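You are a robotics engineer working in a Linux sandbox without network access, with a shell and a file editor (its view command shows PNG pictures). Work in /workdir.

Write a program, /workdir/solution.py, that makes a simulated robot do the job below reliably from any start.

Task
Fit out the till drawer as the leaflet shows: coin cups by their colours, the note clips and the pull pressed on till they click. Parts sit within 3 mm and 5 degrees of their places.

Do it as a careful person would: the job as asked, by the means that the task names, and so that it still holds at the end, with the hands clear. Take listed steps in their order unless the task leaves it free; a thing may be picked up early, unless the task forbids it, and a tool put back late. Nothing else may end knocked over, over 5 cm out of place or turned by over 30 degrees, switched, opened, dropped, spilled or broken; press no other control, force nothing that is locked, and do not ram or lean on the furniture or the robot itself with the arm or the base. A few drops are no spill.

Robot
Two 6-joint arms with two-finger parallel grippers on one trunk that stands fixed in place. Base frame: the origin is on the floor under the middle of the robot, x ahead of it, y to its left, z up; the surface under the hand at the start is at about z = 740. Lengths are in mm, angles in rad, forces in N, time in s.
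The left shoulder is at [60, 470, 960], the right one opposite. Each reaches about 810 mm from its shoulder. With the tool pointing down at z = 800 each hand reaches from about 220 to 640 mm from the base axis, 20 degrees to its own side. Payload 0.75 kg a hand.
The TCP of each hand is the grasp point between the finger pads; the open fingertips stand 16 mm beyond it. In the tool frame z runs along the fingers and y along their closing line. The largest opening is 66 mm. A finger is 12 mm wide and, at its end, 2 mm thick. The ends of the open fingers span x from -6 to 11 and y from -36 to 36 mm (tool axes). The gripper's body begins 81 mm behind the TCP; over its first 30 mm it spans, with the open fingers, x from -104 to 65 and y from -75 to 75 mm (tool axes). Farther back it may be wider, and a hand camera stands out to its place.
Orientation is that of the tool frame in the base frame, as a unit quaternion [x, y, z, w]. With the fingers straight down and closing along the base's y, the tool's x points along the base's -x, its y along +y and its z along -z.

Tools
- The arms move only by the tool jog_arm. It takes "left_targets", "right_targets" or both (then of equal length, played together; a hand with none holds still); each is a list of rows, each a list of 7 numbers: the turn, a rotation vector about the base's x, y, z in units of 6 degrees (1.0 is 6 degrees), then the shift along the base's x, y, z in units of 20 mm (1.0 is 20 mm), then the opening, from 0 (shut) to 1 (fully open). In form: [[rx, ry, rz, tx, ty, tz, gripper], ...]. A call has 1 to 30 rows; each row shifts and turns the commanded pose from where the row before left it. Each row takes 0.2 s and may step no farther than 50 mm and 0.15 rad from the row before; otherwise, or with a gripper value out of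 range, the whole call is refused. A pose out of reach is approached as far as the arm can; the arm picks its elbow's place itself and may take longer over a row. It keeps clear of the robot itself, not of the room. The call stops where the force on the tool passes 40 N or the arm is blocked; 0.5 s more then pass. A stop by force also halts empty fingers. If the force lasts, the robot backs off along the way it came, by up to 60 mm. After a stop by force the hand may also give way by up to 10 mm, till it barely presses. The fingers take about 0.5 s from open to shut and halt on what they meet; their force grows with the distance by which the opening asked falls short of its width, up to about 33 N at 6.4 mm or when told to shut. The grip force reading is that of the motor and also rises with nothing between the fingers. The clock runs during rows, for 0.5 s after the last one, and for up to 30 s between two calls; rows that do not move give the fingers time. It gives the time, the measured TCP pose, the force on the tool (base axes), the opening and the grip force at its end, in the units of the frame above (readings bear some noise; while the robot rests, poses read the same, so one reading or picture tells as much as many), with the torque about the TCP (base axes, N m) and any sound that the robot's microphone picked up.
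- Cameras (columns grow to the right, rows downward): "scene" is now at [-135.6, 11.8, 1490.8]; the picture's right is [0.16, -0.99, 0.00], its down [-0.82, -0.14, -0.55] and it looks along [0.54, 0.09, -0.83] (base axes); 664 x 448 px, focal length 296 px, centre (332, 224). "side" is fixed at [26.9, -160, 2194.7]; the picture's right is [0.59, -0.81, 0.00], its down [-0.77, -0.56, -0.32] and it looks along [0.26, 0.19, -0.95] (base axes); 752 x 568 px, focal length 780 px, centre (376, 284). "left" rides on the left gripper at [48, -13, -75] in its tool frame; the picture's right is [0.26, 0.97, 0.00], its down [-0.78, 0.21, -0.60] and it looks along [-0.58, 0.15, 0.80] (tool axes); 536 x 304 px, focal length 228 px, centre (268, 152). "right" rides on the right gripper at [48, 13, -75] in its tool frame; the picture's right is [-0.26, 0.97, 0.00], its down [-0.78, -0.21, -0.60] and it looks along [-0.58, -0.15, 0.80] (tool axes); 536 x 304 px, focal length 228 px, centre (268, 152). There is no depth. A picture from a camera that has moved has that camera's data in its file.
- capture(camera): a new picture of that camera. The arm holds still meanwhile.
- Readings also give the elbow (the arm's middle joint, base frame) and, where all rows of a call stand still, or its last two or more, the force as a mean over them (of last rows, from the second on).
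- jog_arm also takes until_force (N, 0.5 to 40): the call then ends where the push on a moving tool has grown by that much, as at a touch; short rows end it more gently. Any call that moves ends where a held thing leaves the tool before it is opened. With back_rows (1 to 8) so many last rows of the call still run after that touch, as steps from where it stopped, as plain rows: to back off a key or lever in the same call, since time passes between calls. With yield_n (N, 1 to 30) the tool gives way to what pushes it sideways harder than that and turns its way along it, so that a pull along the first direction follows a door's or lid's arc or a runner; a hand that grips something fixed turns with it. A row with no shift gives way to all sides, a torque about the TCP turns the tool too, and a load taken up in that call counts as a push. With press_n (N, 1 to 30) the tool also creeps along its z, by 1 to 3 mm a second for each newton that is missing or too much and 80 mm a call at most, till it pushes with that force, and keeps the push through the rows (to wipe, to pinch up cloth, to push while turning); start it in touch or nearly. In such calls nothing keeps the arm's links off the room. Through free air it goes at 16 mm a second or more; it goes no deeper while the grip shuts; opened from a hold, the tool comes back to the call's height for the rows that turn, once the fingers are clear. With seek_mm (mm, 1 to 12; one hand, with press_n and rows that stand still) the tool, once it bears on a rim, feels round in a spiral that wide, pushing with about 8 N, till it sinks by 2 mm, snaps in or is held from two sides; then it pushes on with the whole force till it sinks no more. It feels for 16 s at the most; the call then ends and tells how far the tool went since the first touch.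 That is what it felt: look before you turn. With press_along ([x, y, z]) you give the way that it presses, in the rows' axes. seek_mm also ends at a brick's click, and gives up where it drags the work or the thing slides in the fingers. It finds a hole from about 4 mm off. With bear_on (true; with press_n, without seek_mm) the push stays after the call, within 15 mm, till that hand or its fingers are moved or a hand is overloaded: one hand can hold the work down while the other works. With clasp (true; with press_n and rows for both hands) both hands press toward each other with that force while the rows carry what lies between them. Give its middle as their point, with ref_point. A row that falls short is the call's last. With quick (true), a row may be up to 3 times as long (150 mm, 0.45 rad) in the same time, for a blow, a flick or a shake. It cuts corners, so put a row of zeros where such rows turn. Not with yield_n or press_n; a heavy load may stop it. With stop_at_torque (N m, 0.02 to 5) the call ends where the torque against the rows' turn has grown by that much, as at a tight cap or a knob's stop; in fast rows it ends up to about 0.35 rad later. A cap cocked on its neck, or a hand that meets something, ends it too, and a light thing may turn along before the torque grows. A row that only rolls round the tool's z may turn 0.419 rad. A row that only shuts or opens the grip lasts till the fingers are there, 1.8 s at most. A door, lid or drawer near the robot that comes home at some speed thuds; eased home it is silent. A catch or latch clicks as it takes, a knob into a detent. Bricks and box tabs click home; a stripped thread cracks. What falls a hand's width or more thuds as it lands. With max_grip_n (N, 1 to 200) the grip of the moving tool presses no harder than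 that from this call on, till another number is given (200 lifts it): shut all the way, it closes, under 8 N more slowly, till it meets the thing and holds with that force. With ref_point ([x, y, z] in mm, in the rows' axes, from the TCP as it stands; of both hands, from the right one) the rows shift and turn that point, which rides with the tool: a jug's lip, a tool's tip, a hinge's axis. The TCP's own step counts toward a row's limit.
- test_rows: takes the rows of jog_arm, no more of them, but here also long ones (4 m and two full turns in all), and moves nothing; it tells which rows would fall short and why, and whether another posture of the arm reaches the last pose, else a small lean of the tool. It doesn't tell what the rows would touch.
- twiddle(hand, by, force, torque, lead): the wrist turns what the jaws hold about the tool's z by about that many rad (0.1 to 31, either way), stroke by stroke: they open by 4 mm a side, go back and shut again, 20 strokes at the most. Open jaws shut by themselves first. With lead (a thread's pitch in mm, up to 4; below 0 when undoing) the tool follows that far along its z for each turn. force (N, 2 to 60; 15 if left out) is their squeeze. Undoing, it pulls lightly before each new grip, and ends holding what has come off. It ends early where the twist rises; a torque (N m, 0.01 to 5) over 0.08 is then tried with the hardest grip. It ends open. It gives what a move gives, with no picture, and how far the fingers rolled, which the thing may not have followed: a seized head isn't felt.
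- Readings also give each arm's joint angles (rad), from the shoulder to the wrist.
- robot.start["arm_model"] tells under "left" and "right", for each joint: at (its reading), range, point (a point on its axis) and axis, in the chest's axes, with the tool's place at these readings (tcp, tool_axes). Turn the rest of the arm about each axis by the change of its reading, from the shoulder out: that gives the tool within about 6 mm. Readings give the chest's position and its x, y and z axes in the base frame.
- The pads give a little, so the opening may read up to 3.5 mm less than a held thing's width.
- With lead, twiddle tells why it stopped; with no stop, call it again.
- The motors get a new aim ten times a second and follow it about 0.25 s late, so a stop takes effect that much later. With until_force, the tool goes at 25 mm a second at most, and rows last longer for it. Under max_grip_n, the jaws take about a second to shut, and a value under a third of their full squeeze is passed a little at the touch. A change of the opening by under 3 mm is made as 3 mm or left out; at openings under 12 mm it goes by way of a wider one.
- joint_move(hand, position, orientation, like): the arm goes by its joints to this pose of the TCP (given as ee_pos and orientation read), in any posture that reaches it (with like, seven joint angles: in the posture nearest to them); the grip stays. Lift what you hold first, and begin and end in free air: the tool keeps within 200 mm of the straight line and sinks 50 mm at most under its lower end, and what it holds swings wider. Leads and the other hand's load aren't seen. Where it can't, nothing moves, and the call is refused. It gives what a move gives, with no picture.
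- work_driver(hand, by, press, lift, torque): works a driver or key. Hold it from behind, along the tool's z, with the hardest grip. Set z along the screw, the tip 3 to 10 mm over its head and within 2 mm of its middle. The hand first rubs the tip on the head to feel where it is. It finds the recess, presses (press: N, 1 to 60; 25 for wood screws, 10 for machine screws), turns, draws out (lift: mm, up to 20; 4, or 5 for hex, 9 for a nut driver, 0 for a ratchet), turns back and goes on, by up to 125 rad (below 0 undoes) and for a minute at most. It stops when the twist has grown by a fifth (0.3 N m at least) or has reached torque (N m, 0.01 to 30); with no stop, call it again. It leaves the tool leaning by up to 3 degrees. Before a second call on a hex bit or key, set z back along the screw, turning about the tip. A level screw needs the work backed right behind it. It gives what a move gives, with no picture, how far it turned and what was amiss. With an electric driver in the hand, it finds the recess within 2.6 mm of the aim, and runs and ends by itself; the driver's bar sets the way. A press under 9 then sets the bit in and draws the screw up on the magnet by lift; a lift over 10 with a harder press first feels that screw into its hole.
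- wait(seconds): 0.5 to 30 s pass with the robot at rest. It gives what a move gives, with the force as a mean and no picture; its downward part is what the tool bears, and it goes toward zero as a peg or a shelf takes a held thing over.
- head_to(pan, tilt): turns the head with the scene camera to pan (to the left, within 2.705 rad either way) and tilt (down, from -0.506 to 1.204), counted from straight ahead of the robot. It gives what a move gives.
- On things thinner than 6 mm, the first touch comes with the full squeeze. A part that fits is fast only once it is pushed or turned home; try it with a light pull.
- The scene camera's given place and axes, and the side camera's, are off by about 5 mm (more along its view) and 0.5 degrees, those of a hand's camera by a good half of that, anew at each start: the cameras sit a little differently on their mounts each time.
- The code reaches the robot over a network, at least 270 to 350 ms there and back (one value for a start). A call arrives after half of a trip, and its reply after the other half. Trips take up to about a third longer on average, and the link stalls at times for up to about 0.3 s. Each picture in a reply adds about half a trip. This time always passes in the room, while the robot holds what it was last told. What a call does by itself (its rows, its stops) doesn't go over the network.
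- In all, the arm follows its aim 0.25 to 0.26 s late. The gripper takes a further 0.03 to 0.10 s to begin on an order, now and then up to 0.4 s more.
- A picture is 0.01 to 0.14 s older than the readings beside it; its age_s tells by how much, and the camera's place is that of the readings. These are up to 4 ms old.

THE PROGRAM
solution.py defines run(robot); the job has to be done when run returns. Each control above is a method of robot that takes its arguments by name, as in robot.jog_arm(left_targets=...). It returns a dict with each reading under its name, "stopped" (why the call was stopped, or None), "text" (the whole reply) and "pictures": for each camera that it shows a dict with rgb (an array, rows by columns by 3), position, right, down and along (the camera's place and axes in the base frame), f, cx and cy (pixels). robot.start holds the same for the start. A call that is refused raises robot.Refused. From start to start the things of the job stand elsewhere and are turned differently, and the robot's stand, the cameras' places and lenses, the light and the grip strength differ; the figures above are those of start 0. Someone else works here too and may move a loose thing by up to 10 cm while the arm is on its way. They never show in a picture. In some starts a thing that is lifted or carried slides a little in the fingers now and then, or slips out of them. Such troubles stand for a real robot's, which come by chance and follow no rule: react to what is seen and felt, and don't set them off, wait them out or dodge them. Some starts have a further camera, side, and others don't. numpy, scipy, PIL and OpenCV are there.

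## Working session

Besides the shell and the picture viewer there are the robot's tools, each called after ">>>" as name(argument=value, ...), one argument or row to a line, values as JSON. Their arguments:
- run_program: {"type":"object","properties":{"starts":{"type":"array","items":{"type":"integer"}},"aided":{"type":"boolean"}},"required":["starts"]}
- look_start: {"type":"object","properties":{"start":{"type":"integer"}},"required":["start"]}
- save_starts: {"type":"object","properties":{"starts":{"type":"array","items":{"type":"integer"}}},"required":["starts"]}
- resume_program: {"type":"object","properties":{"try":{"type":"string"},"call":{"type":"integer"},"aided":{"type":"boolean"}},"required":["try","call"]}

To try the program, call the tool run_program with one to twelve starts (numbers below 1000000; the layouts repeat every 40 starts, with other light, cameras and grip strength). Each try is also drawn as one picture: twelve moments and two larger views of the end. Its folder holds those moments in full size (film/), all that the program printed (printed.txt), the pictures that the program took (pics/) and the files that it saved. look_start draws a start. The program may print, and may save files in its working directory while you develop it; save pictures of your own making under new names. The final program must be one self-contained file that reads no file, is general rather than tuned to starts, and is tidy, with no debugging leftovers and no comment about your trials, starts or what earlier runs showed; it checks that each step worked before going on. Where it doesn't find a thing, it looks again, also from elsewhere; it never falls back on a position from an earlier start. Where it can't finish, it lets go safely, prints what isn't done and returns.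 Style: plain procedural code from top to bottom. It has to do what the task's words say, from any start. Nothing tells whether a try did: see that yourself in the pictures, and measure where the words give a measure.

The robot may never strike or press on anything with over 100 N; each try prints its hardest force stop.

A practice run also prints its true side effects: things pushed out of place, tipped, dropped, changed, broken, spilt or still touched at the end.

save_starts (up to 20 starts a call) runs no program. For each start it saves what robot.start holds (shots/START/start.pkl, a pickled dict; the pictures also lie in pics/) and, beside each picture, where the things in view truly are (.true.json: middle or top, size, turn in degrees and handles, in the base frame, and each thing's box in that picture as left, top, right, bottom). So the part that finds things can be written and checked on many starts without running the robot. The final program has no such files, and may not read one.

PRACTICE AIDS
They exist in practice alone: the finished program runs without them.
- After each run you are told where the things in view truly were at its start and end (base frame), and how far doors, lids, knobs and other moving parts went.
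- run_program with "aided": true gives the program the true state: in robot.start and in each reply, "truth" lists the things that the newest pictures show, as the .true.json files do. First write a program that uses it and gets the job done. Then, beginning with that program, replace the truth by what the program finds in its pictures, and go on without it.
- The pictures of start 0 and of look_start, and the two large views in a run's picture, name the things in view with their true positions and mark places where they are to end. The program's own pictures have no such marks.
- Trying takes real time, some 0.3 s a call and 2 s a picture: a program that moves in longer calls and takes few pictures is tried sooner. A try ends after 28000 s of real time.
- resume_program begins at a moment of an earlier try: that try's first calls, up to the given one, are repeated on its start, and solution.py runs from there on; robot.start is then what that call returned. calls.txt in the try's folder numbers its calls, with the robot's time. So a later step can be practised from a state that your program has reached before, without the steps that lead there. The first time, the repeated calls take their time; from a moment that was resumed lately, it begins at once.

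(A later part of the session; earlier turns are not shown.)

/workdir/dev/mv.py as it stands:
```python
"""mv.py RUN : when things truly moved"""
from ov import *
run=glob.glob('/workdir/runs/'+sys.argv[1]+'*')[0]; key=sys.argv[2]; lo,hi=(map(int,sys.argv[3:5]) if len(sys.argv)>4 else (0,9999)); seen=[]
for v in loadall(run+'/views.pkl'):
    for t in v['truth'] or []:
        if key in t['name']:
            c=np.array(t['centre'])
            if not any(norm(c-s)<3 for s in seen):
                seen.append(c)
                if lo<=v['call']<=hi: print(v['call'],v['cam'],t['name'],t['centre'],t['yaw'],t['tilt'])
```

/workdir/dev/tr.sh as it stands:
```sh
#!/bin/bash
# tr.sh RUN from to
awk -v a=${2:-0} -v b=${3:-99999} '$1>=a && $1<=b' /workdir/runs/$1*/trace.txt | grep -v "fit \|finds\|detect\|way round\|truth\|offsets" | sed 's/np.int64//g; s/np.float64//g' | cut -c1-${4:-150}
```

>>> run_program(
  starts=[108,109,110,111,112,113,114,115],
  aided=true,
)

```text
start 108: the program ran to its end; ended at 2778 s after 1324 calls; force stops 1, the hardest at 40 N; side effects: none; picture: runs/043_start108/film.png
truly, at the start (base frame, mm): till drawer box middle [490.0, -132.0, 767.0], turned -97.0 degrees; long divider middle [428.0, -358.0, 757.0], turned -2.0 degrees; long divider middle [427.0, -396.0, 757.0], turned -2.0 degrees; short divider middle [425.0, -434.0, 757.0], turned -2.0 degrees; short divider middle [424.0, -472.0, 757.0], turned -2.0 degrees; short divider middle [422.0, -510.0, 757.0], turned -2.0 degrees; oak front middle [430.0, -315.0, 767.0], turned 178.0 degrees; coin cup middle [406.0, 259.0, 760.0], turned -99.0 degrees; coin cup middle [374.0, 345.0, 760.0], turned 68.0 degrees; coin cup middle [413.0, 124.0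, 760.0], turned -130.0 degrees; coin cup middle [348.0, 190.0, 760.0], turned -85.0 degrees; coin cup middle [419.0, 432.0, 760.0], turned 12.0 degrees; coin cup middle [296.0, 253.0, 760.0], turned -86.0 degrees; coin cup middle [309.0, 103.0, 760.0], turned -99.0 degrees; coin cup middle [504.0, 173.0, 760.0], turned 81.0 degrees; brass pull middle [303.0, 12.0, 748.0], turned -74.0 degrees
truly, at the end (base frame, mm): till drawer box middle [423.0, -85.0, 767.0], turned -112.0 degrees; long divider middle [428.0, -358.0, 757.0], turned -2.0 degrees; long divider middle [348.0, -54.0, 761.0], turned -112.0 degrees; short divider middle [401.0, -153.0, 761.0], turned -22.0 degrees; short divider middle [428.0, -87.0, 761.0], turned -22.0 degrees; short divider middle [455.0, -20.0, 761.0], turned -22.0 degrees; oak front middle [325.0, -45.0, 771.0], turned -112.0 degrees; coin cup middle [420.0, 51.0, 768.0], turned -112.0 degrees; coin cup middle [408.0, 21.0, 768.0], turned 68.0 degrees; coin cup middle [393.0, -15.0, 768.0], turned -112.0 degrees; coin cup middle [367.0, -82.0, 768.0], turned -112.0 degrees; coin cup middle [381.0, -45.0, 768.0], turned -112.0 degrees; coin cup middle [354.0, -112.0, 768.0], turned -112.0 degrees; coin cup middle [327.0, -179.0, 768.0], turned -112.0 degrees; coin cup middle [339.0, -149.0, 768.0], turned 68.0 degrees; brass pull middle [313.0, -40.0, 771.0], turned -112.0 degrees
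SURVEY t=189 b 16 d 19 d 11 d? 9 d? 8 d 12 f 7 c 10 c 10 c 11 c 10 c 11 c 8 c 10 c 13 p 11 unknown: []
0!!:774 1:940 2:1011 3:1172 4:1423 5:1492 6:1554 7:1626 8:1682 9:1786 10:1855 11:1924 12:2053 13:2158 14:2334 15:2418 16:2509 17:2656 18:2768

start 109: the program ran to its end; ended at 2311 s after 1093 calls; force stops 0; side effects: none; picture: runs/043_start109/film.png
truly, at the start (base frame, mm): till drawer box middle [450.0, -124.0, 767.0], turned 7.0 degrees; long divider middle [374.0, -365.0, 757.0], turned -2.0 degrees; long divider middle [373.0, -403.0, 757.0], turned -2.0 degrees; short divider middle [372.0, -441.0, 757.0], turned -2.0 degrees; short divider middle [370.0, -479.0, 757.0], turned -2.0 degrees; short divider middle [369.0, -517.0, 757.0], turned -2.0 degrees; oak front middle [376.0, -323.0, 767.0], turned 178.0 degrees; coin cup middle [382.0, 282.0, 760.0], turned -135.0 degrees; coin cup middle [263.0, 362.0, 760.0], turned 91.0 degrees; coin cup middle [392.0, 69.0, 760.0], turned 10.0 degrees; coin cup middle [258.0, 182.0, 760.0], turned 44.0 degrees; coin cup middle [376.0, 362.0, 760.0], turned 30.0 degrees; coin cup middle [298.0, 293.0, 760.0], turned -111.0 degrees; coin cup middle [308.0, 102.0, 760.0], turned -111.0 degrees; coin cup middle [356.0, 178.0, 760.0], turned -119.0 degrees; brass pull middle [235.0, -130.0, 748.0], turned -73.0 degrees
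truly, at the end (base frame, mm): till drawer box middle [466.0, -108.0, 767.0], turned 6.0 degrees; long divider middle [468.0, -133.0, 761.0], turned 6.0 degrees; long divider middle [474.0, -189.0, 761.0], turned 6.0 degrees; short divider middle [537.0, -95.0, 761.0], turned 96.0 degrees; short divider middle [465.0, -103.0, 761.0], turned 96.0 degrees; short divider middle [393.0, -110.0, 761.0], turned 96.0 degrees; oak front middle [477.0, -212.0, 771.0], turned 6.0 degrees; coin cup middle [418.0, -167.0, 768.0], turned -174.0 degrees; coin cup middle [379.0, -172.0, 768.0], turned 6.0 degrees; coin cup middle [347.0, -175.0, 768.0], turned 6.0 degrees; coin cup middle [523.0, -156.0, 768.0], turned 6.0 degrees; coin cup middle [450.0, -164.0, 768.0], turned -174.0 degrees; coin cup middle [490.0, -159.0, 768.0], turned -174.0 degrees; coin cup middle [594.0, -148.0, 768.0], turned 6.0 degrees; coin cup middle [562.0, -151.0, 768.0], turned -174.0 degrees; brass pull middle [479.0, -225.0, 771.0], turned 6.0 degrees
SURVEY t=156 b 5 d 5 d 5 d? 5 d? 5 d? 5 f? 4 c 8 c 7 c 6 c 6 c 8 c 7 c 6 c 7 p 4 unknown: []
0:212 1:306 2:387 3:508 4:605 5:696 6:802 7:895 8:988 9:1081 10:1222 11:1426 12:1542 13:1688 14:1756 15:1838 16:1928 17:2017 18:2302

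start 110: the program ran to its end; ended at 1733 s after 862 calls; force stops 0; side effects: none; picture: runs/043_start110/film.png
truly, at the start (base frame, mm): till drawer box middle [418.0, -21.0, 767.0], turned -101.0 degrees; long divider middle [369.0, -268.0, 757.0], turned -5.0 degrees; long divider middle [365.0, -306.0, 757.0], turned -5.0 degrees; short divider middle [362.0, -344.0, 757.0], turned -5.0 degrees; short divider middle [359.0, -382.0, 757.0], turned -5.0 degrees; short divider middle [355.0, -420.0, 757.0], turned -5.0 degrees; oak front middle [373.0, -225.0, 767.0], turned 175.0 degrees; coin cup middle [463.0, 389.0, 760.0], turned 17.0 degrees; coin cup middle [304.0, 437.0, 760.0], turned 42.0 degrees; coin cup middle [399.0, 194.0, 760.0], turned -3.0 degrees; coin cup middle [387.0, 323.0, 760.0], turned -94.0 degrees; coin cup middle [379.0, 437.0, 760.0], turned 165.0 degrees; coin cup middle [290.0, 352.0, 760.0], turned -104.0 degrees; coin cup middle [305.0, 195.0, 760.0], turned -113.0 degrees; coin cup middle [284.0, 280.0, 760.0], turned -123.0 degrees; brass pull middle [255.0, 57.0, 748.0], turned -92.0 degrees
truly, at the end (base frame, mm): till drawer box middle [423.0, -9.0, 767.0], turned -80.0 degrees; long divider middle [343.0, -23.0, 761.0], turned 100.0 degrees; long divider middle [398.0, -13.0, 761.0], turned 100.0 degrees; short divider middle [416.0, 63.0, 761.0], turned 10.0 degrees; short divider middle [441.0, -79.0, 761.0], turned 10.0 degrees; short divider middle [428.0, -8.0, 761.0], turned 10.0 degrees; oak front middle [319.0, -27.0, 771.0], turned -80.0 degrees; coin cup middle [348.0, 104.0, 768.0], turned -80.0 degrees; coin cup middle [354.0, 73.0, 768.0], turned -80.0 degrees; coin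 cup middle [361.0, 34.0, 768.0], turned 100.0 degrees; coin cup middle [373.0, -37.0, 768.0], turned -80.0 degrees; coin cup middle [366.0, 2.0, 768.0], turned 100.0 degrees; coin cup middle [379.0, -68.0, 768.0], turned 100.0 degrees; coin cup middle [386.0, -109.0, 768.0], turned -80.0 degrees; coin cup middle [392.0, -141.0, 768.0], turned -80.0 degrees; brass pull middle [306.0, -29.0, 771.0], turned -80.0 degrees
SURVEY t=142 b 4 d 4 d 4 d? 5 d? 4 d? 4 f? 4 c 3 c 2 c 3 c 3 c 3 c 3 c 2 c 2 p 3 unknown: []
0:237 1:301 2:400 3:489 4:566 5:667 6:730 7:813 8:896 9:957 10:1017 11:1102 12:1181 13:1253 14:1309 15:1367 16:1441 17:1646 18:1723

start 111: the program ran to its end; ended at 2226 s after 1062 calls; force stops 0; side effects: none; picture: runs/043_start111/film.png
truly, at the start (base frame, mm): till drawer box middle [520.0, -126.0, 767.0], turned 4.0 degrees; long divider middle [464.0, -354.0, 757.0], turned 4.0 degrees; long divider middle [467.0, -392.0, 757.0], turned 4.0 degrees; short divider middle [469.0, -430.0, 757.0], turned 4.0 degrees; short divider middle [472.0, -468.0, 757.0], turned 4.0 degrees; short divider middle [474.0, -506.0, 757.0], turned 4.0 degrees; oak front middle [462.0, -311.0, 767.0], turned -176.0 degrees; coin cup middle [378.0, 241.0, 760.0], turned -80.0 degrees; coin cup middle [290.0, 323.0, 760.0], turned -74.0 degrees; coin cup middle [419.0, 61.0, 760.0], turned 119.0 degrees; coin cup middle [285.0, 170.0, 760.0], turned -101.0 degrees; coin cup middle [268.0, 417.0, 760.0], turned -68.0 degrees; coin cup middle [292.0, 245.0, 760.0], turned -124.0 degrees; coin cup middle [302.0, 57.0, 760.0], turned -168.0 degrees; coin cup middle [424.0, 147.0, 760.0], turned -148.0 degrees; brass pull middle [356.0,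 38.0, 748.0], turned -85.0 degrees
truly, at the end (base frame, mm): till drawer box middle [492.0, -53.0, 767.0], turned -18.0 degrees; long divider middle [467.0, -131.0, 761.0], turned -18.0 degrees; long divider middle [484.0, -77.0, 761.0], turned 162.0 degrees; short divider middle [425.0, -26.0, 761.0], turned 72.0 degrees; short divider middle [562.0, -70.0, 761.0], turned 72.0 degrees; short divider middle [494.0, -48.0, 761.0], turned 72.0 degrees; oak front middle [460.0, -154.0, 771.0], turned -18.0 degrees; coin cup middle [425.0, -88.0, 768.0], turned 162.0 degrees; coin cup middle [388.0, -76.0, 768.0], turned 162.0 degrees; coin cup middle [357.0, -66.0, 768.0], turned 162.0 degrees; coin cup middle [456.0, -98.0, 768.0], turned 162.0 degrees; coin cup middle [524.0, -120.0, 768.0], turned 162.0 degrees; coin cup middle [493.0, -110.0, 768.0], turned 162.0 degrees; coin cup middle [594.0, -143.0, 768.0], turned 162.0 degrees; coin cup middle [564.0, -133.0, 768.0], turned 162.0 degrees; brass pull middle [456.0, -166.0, 771.0], turned -18.0 degrees
SURVEY t=123 b 3 d 5 d 6 d? 5 d 6 d 7 f 4 c 6 c 7 c 4 c 4 c 7 c 6 c 3 c 4 p 3 unknown: []
0:282 1:380 2:468 3:537 4:610 5:683 6:746 7:811 8:889 9:972 10:1074 11:1266 12:1658 13:1827 14:1887 15:1948 16:2006 17:2133 18:2218

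start 112: the program ran to its end; ended at 2039 s after 1033 calls; force stops 0; side effects: none; picture: runs/043_start112/film.png
truly, at the start (base frame, mm): till drawer box middle [510.0, -25.0, 767.0], turned 90.0 degrees; long divider middle [502.0, -288.0, 757.0], turned 1.0 degrees; long divider middle [503.0, -326.0, 757.0], turned 1.0 degrees; short divider middle [503.0, -364.0, 757.0], turned 1.0 degrees; short divider middle [504.0, -402.0, 757.0], turned 1.0 degrees; short divider middle [504.0, -440.0, 757.0], turned 1.0 degrees; oak front middle [501.0, -245.0, 767.0], turned -179.0 degrees; coin cup middle [435.0, 317.0, 760.0], turned -7.0 degrees; coin cup middle [367.0, 402.0, 760.0], turned 85.0 degrees; coin cup middle [510.0, 192.0, 760.0], turned -125.0 degrees; coin cup middle [371.0, 237.0, 760.0], turned -85.0 degrees; coin cup middle [509.0, 408.0, 760.0], turned -112.0 degrees; coin cup middle [364.0, 306.0, 760.0], turned 92.0 degrees; coin cup middle [352.0, 181.0, 760.0], turned -79.0 degrees; coin cup middle [443.0, 252.0, 760.0], turned -98.0 degrees; brass pull middle [349.0, 35.0, 748.0], turned -83.0 degrees
truly, at the end (base frame, mm): till drawer box middle [450.0, 146.0, 767.0], turned 110.0 degrees; long divider middle [527.0, 173.0, 761.0], turned 110.0 degrees; long divider middle [474.0, 154.0, 761.0], turned 110.0 degrees; short divider middle [445.0, 144.0, 761.0], turned -160.0 degrees; short divider middle [421.0, 211.0, 761.0], turned -160.0 degrees; short divider middle [470.0, 76.0, 761.0], turned -160.0 degrees; oak front middle [549.0, 182.0, 771.0], turned 110.0 degrees; coin cup middle [543.0, 46.0, 768.0], turned 110.0 degrees; coin cup middle [532.0, 77.0, 768.0], turned 110.0 degrees; coin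 cup middle [519.0, 114.0, 768.0], turned -70.0 degrees; coin cup middle [494.0, 181.0, 768.0], turned 110.0 degrees; coin cup middle [508.0, 145.0, 768.0], turned -70.0 degrees; coin cup middle [483.0, 212.0, 768.0], turned -70.0 degrees; coin cup middle [459.0, 281.0, 768.0], turned -70.0 degrees; coin cup middle [470.0, 251.0, 768.0], turned 110.0 degrees; brass pull middle [562.0, 186.0, 771.0], turned 110.0 degrees
SURVEY t=131 b 4 d 2 d 3 d? 4 d? 1 d? 1 f? 2 c 4 c 5 c 3 c 4 c 5 c 4 c 4 c 5 p 4 unknown: []
0:283 1:353 2:449 3:532 4:605 5:826 6:940 7:1066 8:1147 9:1236 10:1318 11:1390 12:1445 13:1516 14:1602 15:1725 16:1790 17:1905 18:2030

start 113: the program ran to its end; ended at 529 s after 228 calls; force stops 0; side effects: none; picture: runs/043_start113/film.png
truly, at the start (base frame, mm): till drawer box middle [613.0, -66.0, 767.0], turned 102.0 degrees; long divider middle [539.0, -322.0, 757.0], turned 0.0 degrees; long divider middle [539.0, -360.0, 757.0], turned 0.0 degrees; short divider middle [548.0, -398.0, 757.0], turned 0.0 degrees; short divider middle [539.0, -436.0, 757.0], turned 0.0 degrees; short divider middle [539.0, -474.0, 757.0], turned 0.0 degrees; oak front middle [539.0, -279.0, 767.0], turned -180.0 degrees; coin cup middle [528.0, 287.0, 760.0], turned 122.0 degrees; coin cup middle [427.0, 381.0, 760.0], turned 91.0 degrees; coin cup middle [502.0, 151.0, 760.0], turned -94.0 degrees; coin cup middle [399.0, 192.0, 760.0], turned -78.0 degrees; coin cup middle [513.0, 421.0, 760.0], turned 139.0 degrees; coin cup middle [397.0, 288.0, 760.0], turned -58.0 degrees; coin cup middle [405.0, 16.0, 760.0], turned 116.0 degrees; coin cup middle [394.0, 134.0, 760.0], turned -105.0 degrees; brass pull middle [421.0,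 -71.0, 748.0], turned -99.0 degrees
truly, at the end (base frame, mm): 
SURVEY t=152 b 6 d 4 d 4 d? 4 d 4 d? 3 f? 4 c 8 c 8 c 6 c 7 c 9 c 7 c 5 c 6 p 5 unknown: []
0!!:344 1!!:344

start 114: the program ran to its end; ended at 2434 s after 1226 calls; force stops 4, the hardest at 41 N; side effects: none; picture: runs/043_start114/film.png
truly, at the start (base frame, mm): till drawer box middle [443.0, -34.0, 767.0], turned -99.0 degrees; long divider middle [355.0, -265.0, 757.0], turned -7.0 degrees; long divider middle [351.0, -303.0, 757.0], turned -7.0 degrees; short divider middle [347.0, -341.0, 757.0], turned -7.0 degrees; short divider middle [342.0, -378.0, 757.0], turned -7.0 degrees; short divider middle [338.0, -416.0, 757.0], turned -7.0 degrees; oak front middle [360.0, -222.0, 767.0], turned 173.0 degrees; coin cup middle [404.0, 336.0, 760.0], turned 108.0 degrees; coin cup middle [332.0, 354.0, 760.0], turned 20.0 degrees; coin cup middle [384.0, 221.0, 760.0], turned -105.0 degrees; coin cup middle [278.0, 254.0, 760.0], turned -101.0 degrees; coin cup middle [415.0, 423.0, 760.0], turned 54.0 degrees; coin cup middle [266.0, 352.0, 760.0], turned 149.0 degrees; coin cup middle [229.0, 165.0, 760.0], turned 173.0 degrees; coin cup middle [357.0, 276.0, 760.0], turned -98.0 degrees; brass pull middle [277.0, 100.0, 748.0], turned -89.0 degrees
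truly, at the end (base frame, mm): till drawer box middle [416.0, -106.0, 776.0], turned -71.0 degrees; long divider middle [393.0, -114.0, 770.0], turned 109.0 degrees; long divider middle [340.0, -132.0, 770.0], turned 109.0 degrees; short divider middle [445.0, -172.0, 774.0], turned 19.0 degrees; short divider middle [399.0, -36.0, 766.0], turned 19.0 degrees; short divider middle [422.0, -104.0, 770.0], turned 19.0 degrees; oak front middle [317.0, -139.0, 780.0], turned -71.0 degrees; coin cup middle [337.0, -35.0, 771.0], turned 109.0 degrees; coin cup middle [327.0, -5.0, 770.0], turned -71.0 degrees; coin cup middle [350.0, -72.0, 774.0], turned -71.0 degrees; coin cup middle [372.0, -140.0, 778.0], turned -71.0 degrees; coin cup middle [383.0, -171.0, 780.0], turned 109.0 degrees; coin cup middle [360.0, -103.0, 775.0], turned 109.0 degrees; coin cup middle [406.0, -239.0, 784.0], turned -71.0 degrees; coin cup middle [396.0, -209.0, 782.0], turned 109.0 degrees; brass pull middle [297.0, 288.0, 748.0], turned -32.0 degrees
SURVEY t=182 b 3 d 3 d 3 d? 3 d? 3 d? 4 f 3 c 5 c 5 c 4 c 3 c 6 c 5 c 3 c 4 p 3 unknown: []
0:280 1:368 2:457 3:548 4:620 5:686 6:749 7:812 8:868 9:925 10:981 11:1046 12:1120 13:1186 14:1247 15:1398 16:1575 17!!:1924 18!!:2429

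start 115: the program ran to its end; ended at 2009 s after 1033 calls; force stops 0; side effects: none; picture: runs/043_start115/film.png
truly, at the start (base frame, mm): till drawer box middle [500.0, -4.0, 767.0], turned 103.0 degrees; long divider middle [400.0, -247.0, 757.0], turned 0.0 degrees; long divider middle [400.0, -285.0, 757.0], turned 0.0 degrees; short divider middle [400.0, -323.0, 757.0], turned 0.0 degrees; short divider middle [400.0, -361.0, 757.0], turned 0.0 degrees; short divider middle [400.0, -399.0, 757.0], turned 0.0 degrees; oak front middle [400.0, -204.0, 767.0], turned -180.0 degrees; coin cup middle [293.0, 225.0, 760.0], turned -79.0 degrees; coin cup middle [254.0, 412.0, 760.0], turned -106.0 degrees; coin cup middle [309.0, 144.0, 760.0], turned 95.0 degrees; coin cup middle [282.0, 294.0, 760.0], turned -69.0 degrees; coin cup middle [388.0, 447.0, 760.0], turned -112.0 degrees; coin cup middle [369.0, 383.0, 760.0], turned -97.0 degrees; coin cup middle [274.0, 52.0, 760.0], turned 52.0 degrees; coin cup middle [376.0, 276.0, 760.0], turned -89.0 degrees; brass pull middle [270.0, -34.0, 748.0], turned -87.0 degrees
truly, at the end (base frame, mm): till drawer box middle [361.0, 101.0, 767.0], turned 97.0 degrees; long divider middle [386.0, 104.0, 761.0], turned -83.0 degrees; long divider middle [442.0, 110.0, 761.0], turned -83.0 degrees; short divider middle [348.0, 172.0, 761.0], turned -174.0 degrees; short divider middle [364.0, 29.0, 761.0], turned -173.0 degrees; short divider middle [356.0, 100.0, 761.0], turned -173.0 degrees; oak front middle [466.0, 114.0, 771.0], turned 97.0 degrees; coin cup middle [425.0, 17.0, 768.0], turned 97.0 degrees; coin cup middle [420.0, 55.0, 768.0], turned -83.0 degrees; coin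 cup middle [429.0, -15.0, 768.0], turned 97.0 degrees; coin cup middle [417.0, 87.0, 768.0], turned 97.0 degrees; coin cup middle [412.0, 126.0, 768.0], turned 97.0 degrees; coin cup middle [409.0, 158.0, 768.0], turned -83.0 degrees; coin cup middle [400.0, 231.0, 768.0], turned 97.0 degrees; coin cup middle [404.0, 198.0, 768.0], turned -83.0 degrees; brass pull middle [479.0, 115.0, 771.0], turned 97.0 degrees
SURVEY t=145 b 1 d? 2 d 2 d? 2 d? 2 d? 0 f 2 c 2 c 2 c 1 c 2 c 1 c 2 c 2 c 1 p 2 unknown: []
0:367 1:426 2:535 3:614 4:802 5:883 6:1034 7:1123 8:1184 9:1248 10:1306 11:1363 12:1419 13:1473 14:1618 15:1698 16:1804 17:1877 18:2000
```

```bash
cd /workdir/dev; python3 st.py 043_start108 -2 0 1 3 4 | cut -c1-700; python3 st.py 043_start113 | cut -c1-700; python3 st.py 043_start114 15 16 17 18 | cut -c1-900
```

```text
108 -2 @79 L10 SLID3
108 0 @118 R6 [138]!the box is not where it! a3 28/42 51/71 [204]!the box is not where it! a2 36/41 53/62 a1 [246]!a hand cannot reach that far! [254]!the wrist would have to turn! a4 20/49 62/80 [298]!a hand cannot reach that far! L6 a7
108 1 @343 a5 36/43 54/61 [382]!stopped in row 16 (left hand):! R6 a4 35/38 R(1/1)
108 3 @462 R6 a2 5/21 6/21 44/52 a2 -0/-0 R(-1/0)
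108 4 @533 R6 a4 -4/31 -10/29 50/77 a3 5/21 6/21 51/54 [611]!the box is not where it! a5 -0/0 R(-0/0)
113 -3 c c c c u c c
113 -2 @67 L49 L49 L49 L49 L20 R10 [154]!a part slipped out of the! c [164]!no way to take a pull!
113 0 @167 [168]!no way to take a pull!
113 1 @197 [198]!no way to take a pull!
113 -1 @227
114 15 @628 [638]!the fingers met something on the! L16.4 R16.4 a3 4/5 0/1 *snap R(1/1)
114 16 @704 [716]!the fingers met something on the! L10 SLID1 L16.4 a4 2/2 1/2 *snap R(-0/0)
114 17 @795 L16.4 R16.4 a3 3/3 -2/-2 R(-0/0) R(0/1) R(1/1) R(1/1) R16.4 a3 -0/1 -1/1 R(-0/0) R(-0/1) R(0/1) R(0/2) R16.4=16.6 [976]!the box is not where it! *thud [979]!a part slipped out of the! [982]!no note clip is to be! c [987]!no way to take a note!
114 18 @987 R16.4 *thud [996]!a part slipped out of the! c [1008]!the box is not where it! [1010]!no way to take a note! NUDGE c R16.4 *thud [1036]!a part slipped out of the! u u u u u u c R16.4 [1072]!a part slipped out of the! u u c R20 [1099]!stopped in row 11 (right hand):! [1105]!stopped in row 10 (right hand):! [1119]!the note clip is not where! c L16.4 [1137]!stopped in row 3 (left hand):! [1138]!stopped in row 5 (left hand):! [1141]!a part slipped out of the! u u c [1167]!the fingers met something on the! R16.4=20.5 [1178]!the fingers did not close on! R16.4 *thud [1189]!a part slipped out of the! u u u u c
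```

```bash
cd /workdir/dev; ./tr.sh 043_start108 0 33 150 | grep -E "box|offsets" | head -50; ./tr.sh 043_start108 100 200 150 | uniq | grep -v "cup\|finds\|way round\|clip\|short div\|rail\|rack" | head -90
```

```text
108 249 box grip left 11 10.8
113 257 box grip right 11 10.8
118 267 slid [-3.49  0.26 -0.07 -0.01  0.02  0.03]
118 267 box cost 20.7 20.7 [399.81 -95.99] 0.0 []
118 267 STEP 0 long divider cpu 42 real 386
118 267 pick cost -1.75 ['long divider', 'right'] [(106), 13]
126 284 closed right long divider 6.0 5.0
127 286 direct [0.29 0.04]
127 286 change 12.16 inf
131 293 doubt 1.7
133 299 doubt 0.78
135 304 doubt 1.52
138 310 TROUBLE the box is not where it was
142 324 direct [0.28 0.04]
142 324 change 7.69 inf
146 334 doubt 2.59
148 338 doubt 2.59
151 343 TROUBLE the box is not where it was
155 356 direct [0.37 0.04]
155 356 change 7.69 inf
159 364 doubt 2.18
161 371 doubt 2.16
164 376 TROUBLE the box is not where it was
168 391 direct [0.32 0.04]
168 391 change 7.69 inf
172 400 doubt 2.07
174 404 doubt 1.0
176 408 doubt 1.49
181 417 aim [ 1.53 -3.53 49.78] [ 1.73  1.16 50.66]
184 421 aim [ 0.67  0.49 49.08] [ 0.69  0.99 49.23]
186 424 aim [-0.21 -0.68 48.67] [-0.2  -0.3  48.75]
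189 439 pressed 38.76 [-1.0, 0.2, 4.1]
191 439 height [-0.27 -1.07 28.33] [ 1.24  0.07 41.6 ]
192 442 pressed 69.13 [-0.3, -0.6, -4.0]
194 442 height [ 0.53 -4.38 50.64] [ 3.08 -2.35 70.84]
197 445 doubt 4.04
199 450 doubt 4.04
```

```bash
cd /workdir/dev; cat tr.sh; grep -E "offsets" -A1 ../runs/043_start108/trace.txt | cut -c1-200; grep -E "fit . box" ../runs/043_start108/trace.txt | awk '{$2="";$3="";print}' | head -75 | paste - - | column -t -s$'\t'; python3 ov.py 043_start108 3 0.6 118 131 133 135 137 138 186 190 191
```

```text
#!/bin/bash
# tr.sh RUN from to
awk -v a=${2:-0} -v b=${3:-99999} '$1>=a && $1<=b' /workdir/runs/$1*/trace.txt | grep -v "fit \|finds\|detect\|way round\|truth\|offsets" | sed 's/np.int64//g; s/np.float64//g' | cut -c1-${4:-150}
18 52 offsets left [ 2.79 -1.5   1.31 -1.73  1.47  0.59] [0.16 0.17 0.22 0.14 0.13 0.44]
22 62     fit r box  n496 s0.47 w0.27 u4 d22.6 BAD
--
32 78 offsets right [ 1.25  0.08  2.92 -2.3  -3.46  1.71] [0.19 0.43 0.46 0.31 0.46 0.56]
35 86     fit l rail  n101 s0.09 w0.03 u1 d1.5 BADbash: column: command not found
```

View /workdir/v/m.png

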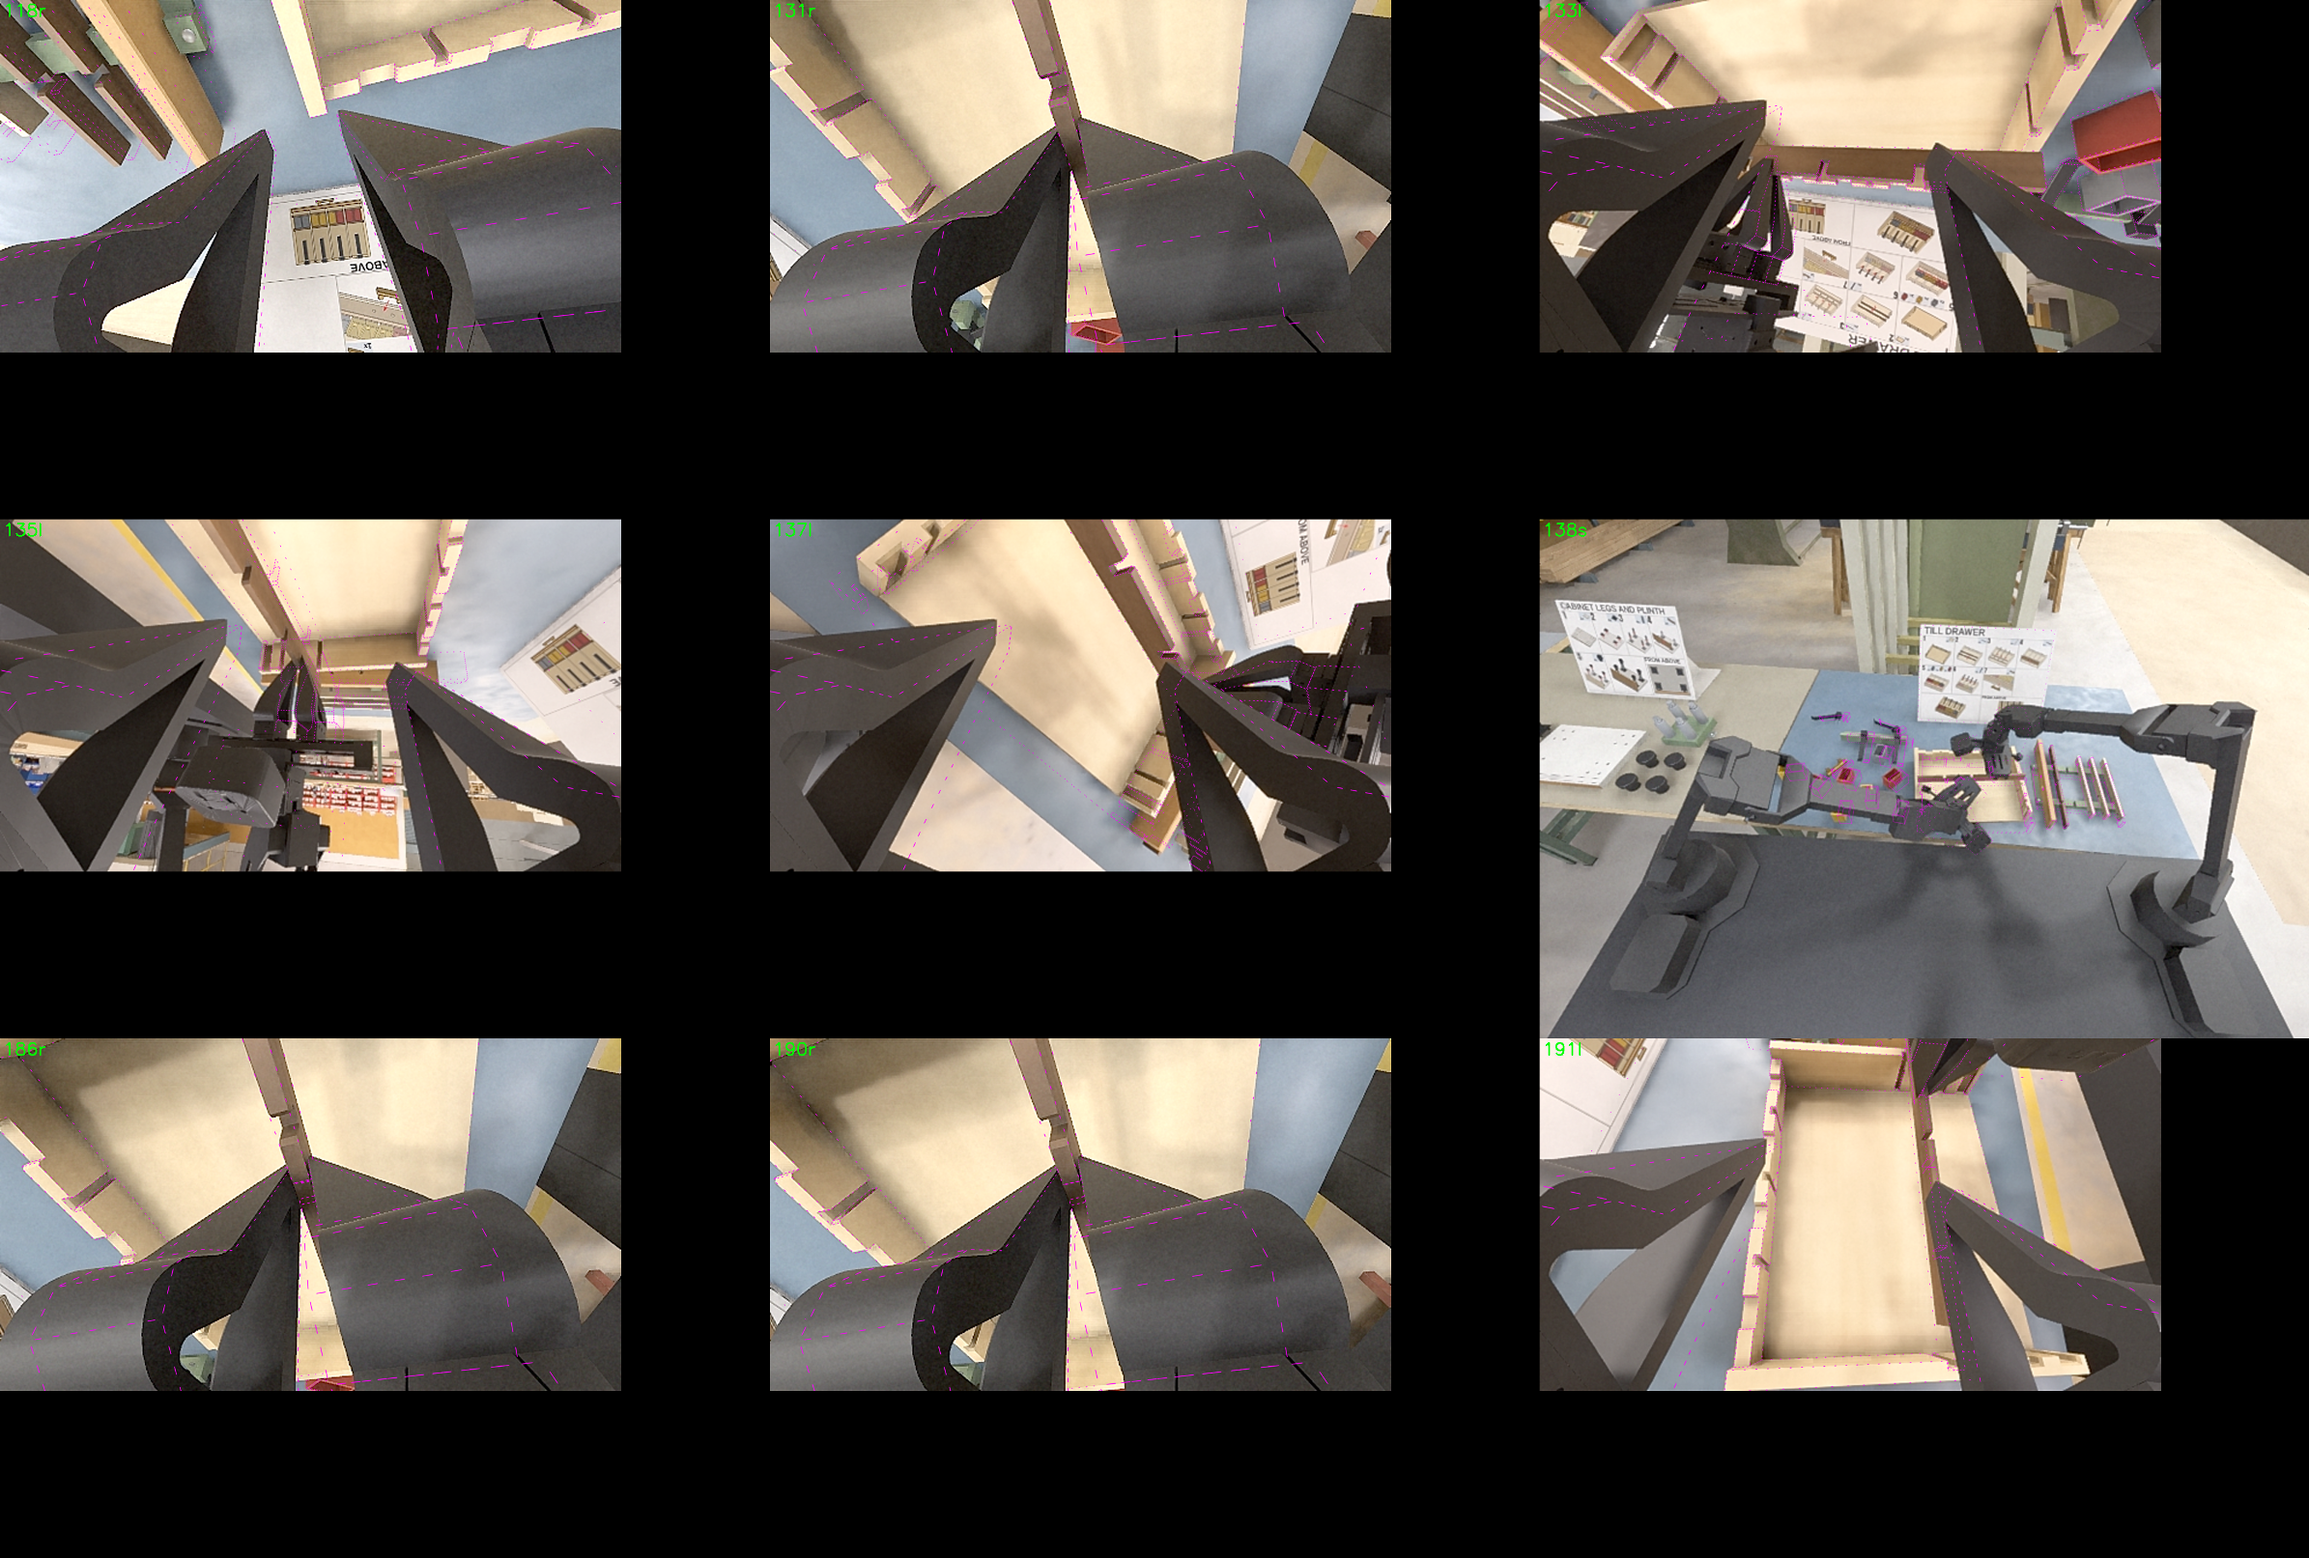

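```bash
cd /workdir/dev; grep -E "fit . box|detect box" ../runs/043_start108/trace.txt | awk '{$2="";$3="";print}' | head -60 | paste - - ; python3 ov.py 043_start108 3 0.6 4 5 6 8 10 12 14 16 18 2>&1 | tail -1; cat ../src/05_state.py; python3 mv.py 043_start108 box 0 100
```

```text
4   s box n246 s0.71 w0.64 u0 d4.2	4   box 0.68 [ 487. -131. 740.] True
7   l box n414 s0.75 w0.69 u1 d14.6	9   l box n405 s0.56 w0.29 u15 d37.5 BAD
9   l box again n405 s0.56 w0.27 u6 d37.7 BAD	9   l box again n410 s0.45 w0.22 u8 d35.2 BAD
11   l box n353 s0.25 w0.12 u3 d13.7 BAD	11   l box again n313 s0.70 w0.64 u15 d44.5
13   l box n411 s0.30 w0.09 u4 d3.4 BAD	13   l box again n423 s0.29 w0.12 u9 d14.4 BAD
13   l box again n463 s0.65 w0.60 u32 d14.5	15   l box n335 s0.20 w0.12 u1 d1.9 BAD
15   l box again n314 s0.28 w0.12 u5 d7.6 BAD	15   l box again n305 s0.30 w0.17 u8 d20.7 BAD
18   l box n499 s0.16 w0.11 u1 d2.0 BAD	18   l box again n499 s0.59 w0.38 u21 d14.9
18   l box again n511 s0.61 w0.41 u6 d16.0	22   r box n496 s0.47 w0.27 u4 d22.6 BAD
22   r box again n465 s0.65 w0.60 u11 d28.9	24   r box n533 s0.61 w0.39 u27 d7.0
24   r box again n523 s0.73 w0.67 u15 d8.3	26   r box n506 s0.26 w0.17 u4 d4.6 BAD
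26   r box again n499 s0.26 w0.21 u6 d7.9 BAD	26   r box again n500 s0.26 w0.20 u3 d11.2 BAD
28   r box n350 s0.32 w0.25 u12 d10.4 BAD	28   r box again n351 s0.32 w0.26 u6 d11.6 BAD
28   r box again n361 s0.34 w0.29 u3 d13.4 BAD	30   r box n288 s0.13 w0.06 u5 d5.4 BAD
30   r box again n253 s0.21 w0.13 u8 d10.8 BAD	30   r box again n222 s0.48 w0.32 u12 d23.8 BAD
32   r box n430 s0.23 w0.15 u7 d6.5 BAD	32   r box again n408 s0.42 w0.27 u28 d17.9 BAD
32   r box again n420 s0.47 w0.35 u11 d19.9 BAD	40   r box n91 s0.60 w0.56 u10 d6.1
40   r box again n89 s0.61 w0.60 u5 d6.4	52   s box n247 s0.21 w0.16 u1 d0.6 BAD
52   s box again n247 s0.25 w0.18 u6 d3.5 BAD	52   s box again n245 s0.37 w0.23 u3 d11.5 BAD
54   r box n65 s0.31 w0.15 u3 d2.4 BAD	54   r box again n66 s0.31 w0.10 u2 d2.9 BAD
54   r box again n54 s0.66 w0.64 u4 d11.9	65   l box n209 s0.21 w0.12 u1 d1.7 BAD
65   l box again n214 s0.40 w0.34 u19 d15.3 BAD	65   l box again n211 s0.41 w0.34 u5 d15.9 BAD
67   l box n92 s0.18 w0.10 u1 d1.7 BAD	67   l box again n79 s0.46 w0.39 u17 d10.7 BAD
67   l box again n80 s0.50 w0.43 u3 d11.7 BAD	69   l box n396 s0.27 w0.16 u1 d1.4 BAD
69   l box again n397 s0.29 w0.17 u2 d2.7 BAD	69   l box again n392 s0.69 w0.65 u9 d9.5
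73   s box n245 s0.19 w0.15 u1 d0.9 BAD	73   s box again n245 s0.25 w0.17 u7 d4.8 BAD
73   s box again n247 s0.35 w0.21 u4 d11.9 BAD	77   r box n274 s0.69 w0.64 u7 d3.3
80   s box n245 s0.20 w0.16 u1 d0.6 BAD	80   s box again n246 s0.24 w0.17 u5 d3.4 BAD
80   s box again n244 s0.35 w0.22 u3 d11.5 BAD	86   r box n216 s0.71 w0.62 u15 d4.3
89   l box n206 s0.51 w0.44 u25 d4.8	89   l box again n208 s0.55 w0.44 u12 d5.7
IndexError: list index out of range
# ---------------------------------------------------------------- what is known, and how well

world = Record(nodes=[], cov=np.zeros((0, 0)))


def spread_of(mm, degrees):
    return np.diag(np.r_[np.broadcast_to(mm, 3), np.broadcast_to(degrees, 3) * DEG] ** 2)


def add_node(name, parent, M, spread, shape=None, **more):
    """Something with six unknowns in the filter. Its frame M is counted from its parent's and is None till found."""
    n = len(world.cov)
    node = Record(name=name, parent=parent, M=M, shape=shape, slot=slice(n, n + 6), side=0, **more)
    world.nodes.append(node)
    world.cov = np.pad(world.cov, (0, 6))
    doubt(node, spread)
    return node


def doubt(node, spread):
    world.cov[node.slot] = world.cov[:, node.slot] = 0
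    world.cov[node.slot, node.slot] = spread


def pose(node):
    return np.eye(4) if node is None else pose(node.parent) @ node.M


def known(node):
    return node is None or node.M is not None and known(node.parent)


def loosen(thing, spread, about=None):
    """Adds doubt about the thing's place, counted in the given frame, else in the base's axes at the thing."""
    M = pose(thing)
    turn = adjoint(inv(M) @ (shift(*M[:3, 3]) if about is None else about))
    world.cov[thing.slot, thing.slot] += turn @ spread @ turn.T


def put(thing, parent, M, spread, about=None):
    """Takes the thing to be at frame M and to go with the parent from now on."""
    thing.parent, thing.M = parent, inv(pose(parent)) @ M
    doubt(thing, 0)
    loosen(thing, spread, about)


def sway(node):
    """How the node's frame moves, as a twist in the base frame, with each of the filter's unknowns."""
    J = np.zeros((6, len(world.cov)))
    while node is not None:
        if node.side:
            J[:, node.slot] = J[:, node.play.slot] = joint_twists(node.side, backward(node.side, node.M))
        else:
            J[:, node.slot] = adjoint(pose(node))
        node = node.parent
    return J


def relation(thing, viewer):
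    """How the thing's frame, seen from the viewer, moves with the unknowns; and the spread that this gives."""
    J = adjoint(inv(pose(thing))) @ (sway(thing) - sway(viewer))
    return J, J @ world.cov @ J.T + spread_of(.02, .01)


def learn(thing, viewer, fit):
    """Takes a fit of the thing in the viewer's picture into the filter."""
    J, spread = relation(thing, viewer)
    gain = world.cov @ J.T @ inv(np.eye(6) + fit.info @ (spread + spread_of(.08, .04)))
    change = gain @ fit.pull
    world.cov = world.cov - gain @ fit.info @ J @ world.cov
    world.cov = (world.cov + world.cov.T) / 2
    for node in world.nodes:
        if node.side:
            node.offset = node.offset + change[node.slot]
            node.slack = node.slack + change[node.play.slot]
            node.M = forward(node.side, node.q + node.offset + node.slack)
        elif node.M is not None:
            node.M = node.M @ frame_of(change[node.slot])


def camera_frame(shot):
    M = shift(*shot['position'])
    M[:3, :3] = Rotation.from_matrix(np.array([shot['right'], shot['down'], shot['along']]).T).as_matrix()
    return M


def sharpen(side, q, point, place):
    """The joint angles next to q that bring a point of the tool to the place read for it."""
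    near = apply(forward(side, q), point)
    return q + np.linalg.pinv(joint_twists(side, q, near)[:3]) @ (place - near)


def read_joints(reply, name, side):
    return sharpen(side, np.delete(np.array(reply[name + '_joint angles'], float), 2), np.zeros(3), reply[name + '_ee_pos'])


def add_arm(name, side, start):
    q = read_joints(start, name, side)
    arm = add_node(name, None, forward(side, q), spread_of(np.array([1, .7, .7]) * DEG, (2.2, 2.2, 2.8)), hand_shape(side),
                   q=q, offset=np.zeros(6), slack=np.zeros(6), width=66., opening=66., held=None, parked=False, sweep=())
    arm.side, arm.play = side, add_node(name + ' play', None, None, spread_of(0, 0))
    arm.camera = add_node(name, arm, inv(arm.M) @ camera_frame(start['pictures'][name]), spread_of((2.5, 2.5, 5), .4))
    arm.camera.pic, arm.lens = picture(start['pictures'][name]), arm.camera.M[:3, 3].copy()
    arm.fingers = [add_node(name + ' finger', arm, shift(y=33 * s), spread_of(.15, .15), finger_shape(s)) for s in (-1, 1)]
    skins = [finger.shape.skin for finger in arm.fingers] + [arm.shape.skin]
    arm.skin = np.vstack(skins)
    arm.spreads = np.repeat([[0, -1, 0], [0, 1, 0], [0, 0, 0]], [len(points) for points in skins], 0)
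    arm.margins = np.clip(-arm.skin[:, Z] - 15, 0, 60) / 10
    return arm


def take_readings(reply):
    """Counts clicks and brings the arms' frames up to date. A joint that has moved has a new share of its play."""
    world.clicks += any(sound in str(reply.get('heard')) for sound in ('click', 'snap'))
    for arm in world.arms:
        q, arm.width = read_joints(reply, arm.name, arm.side), reply[arm.name + '_width']
        travel = np.abs(q - arm.q)
        if travel.max() > .004:
            arm.slack = np.zeros(6)
            doubt(arm.play, spread_of(.03 * DEG, .09))
            world.cov[arm.slot, arm.slot] += min(travel.max(), 1) * spread_of(.01 * DEG, .03)
        arm.q, arm.M = q, forward(arm.side, q + arm.offset + arm.slack)
        for finger, s in zip(arm.fingers, (-1, 1)):
            finger.M[Y, 3] = s * arm.width / 2
4 scene till drawer box [490.0, -132.0, 767.0] -97.0 0
9 left till drawer box [535.0, -107.0, 767.0] -97.0 0
```

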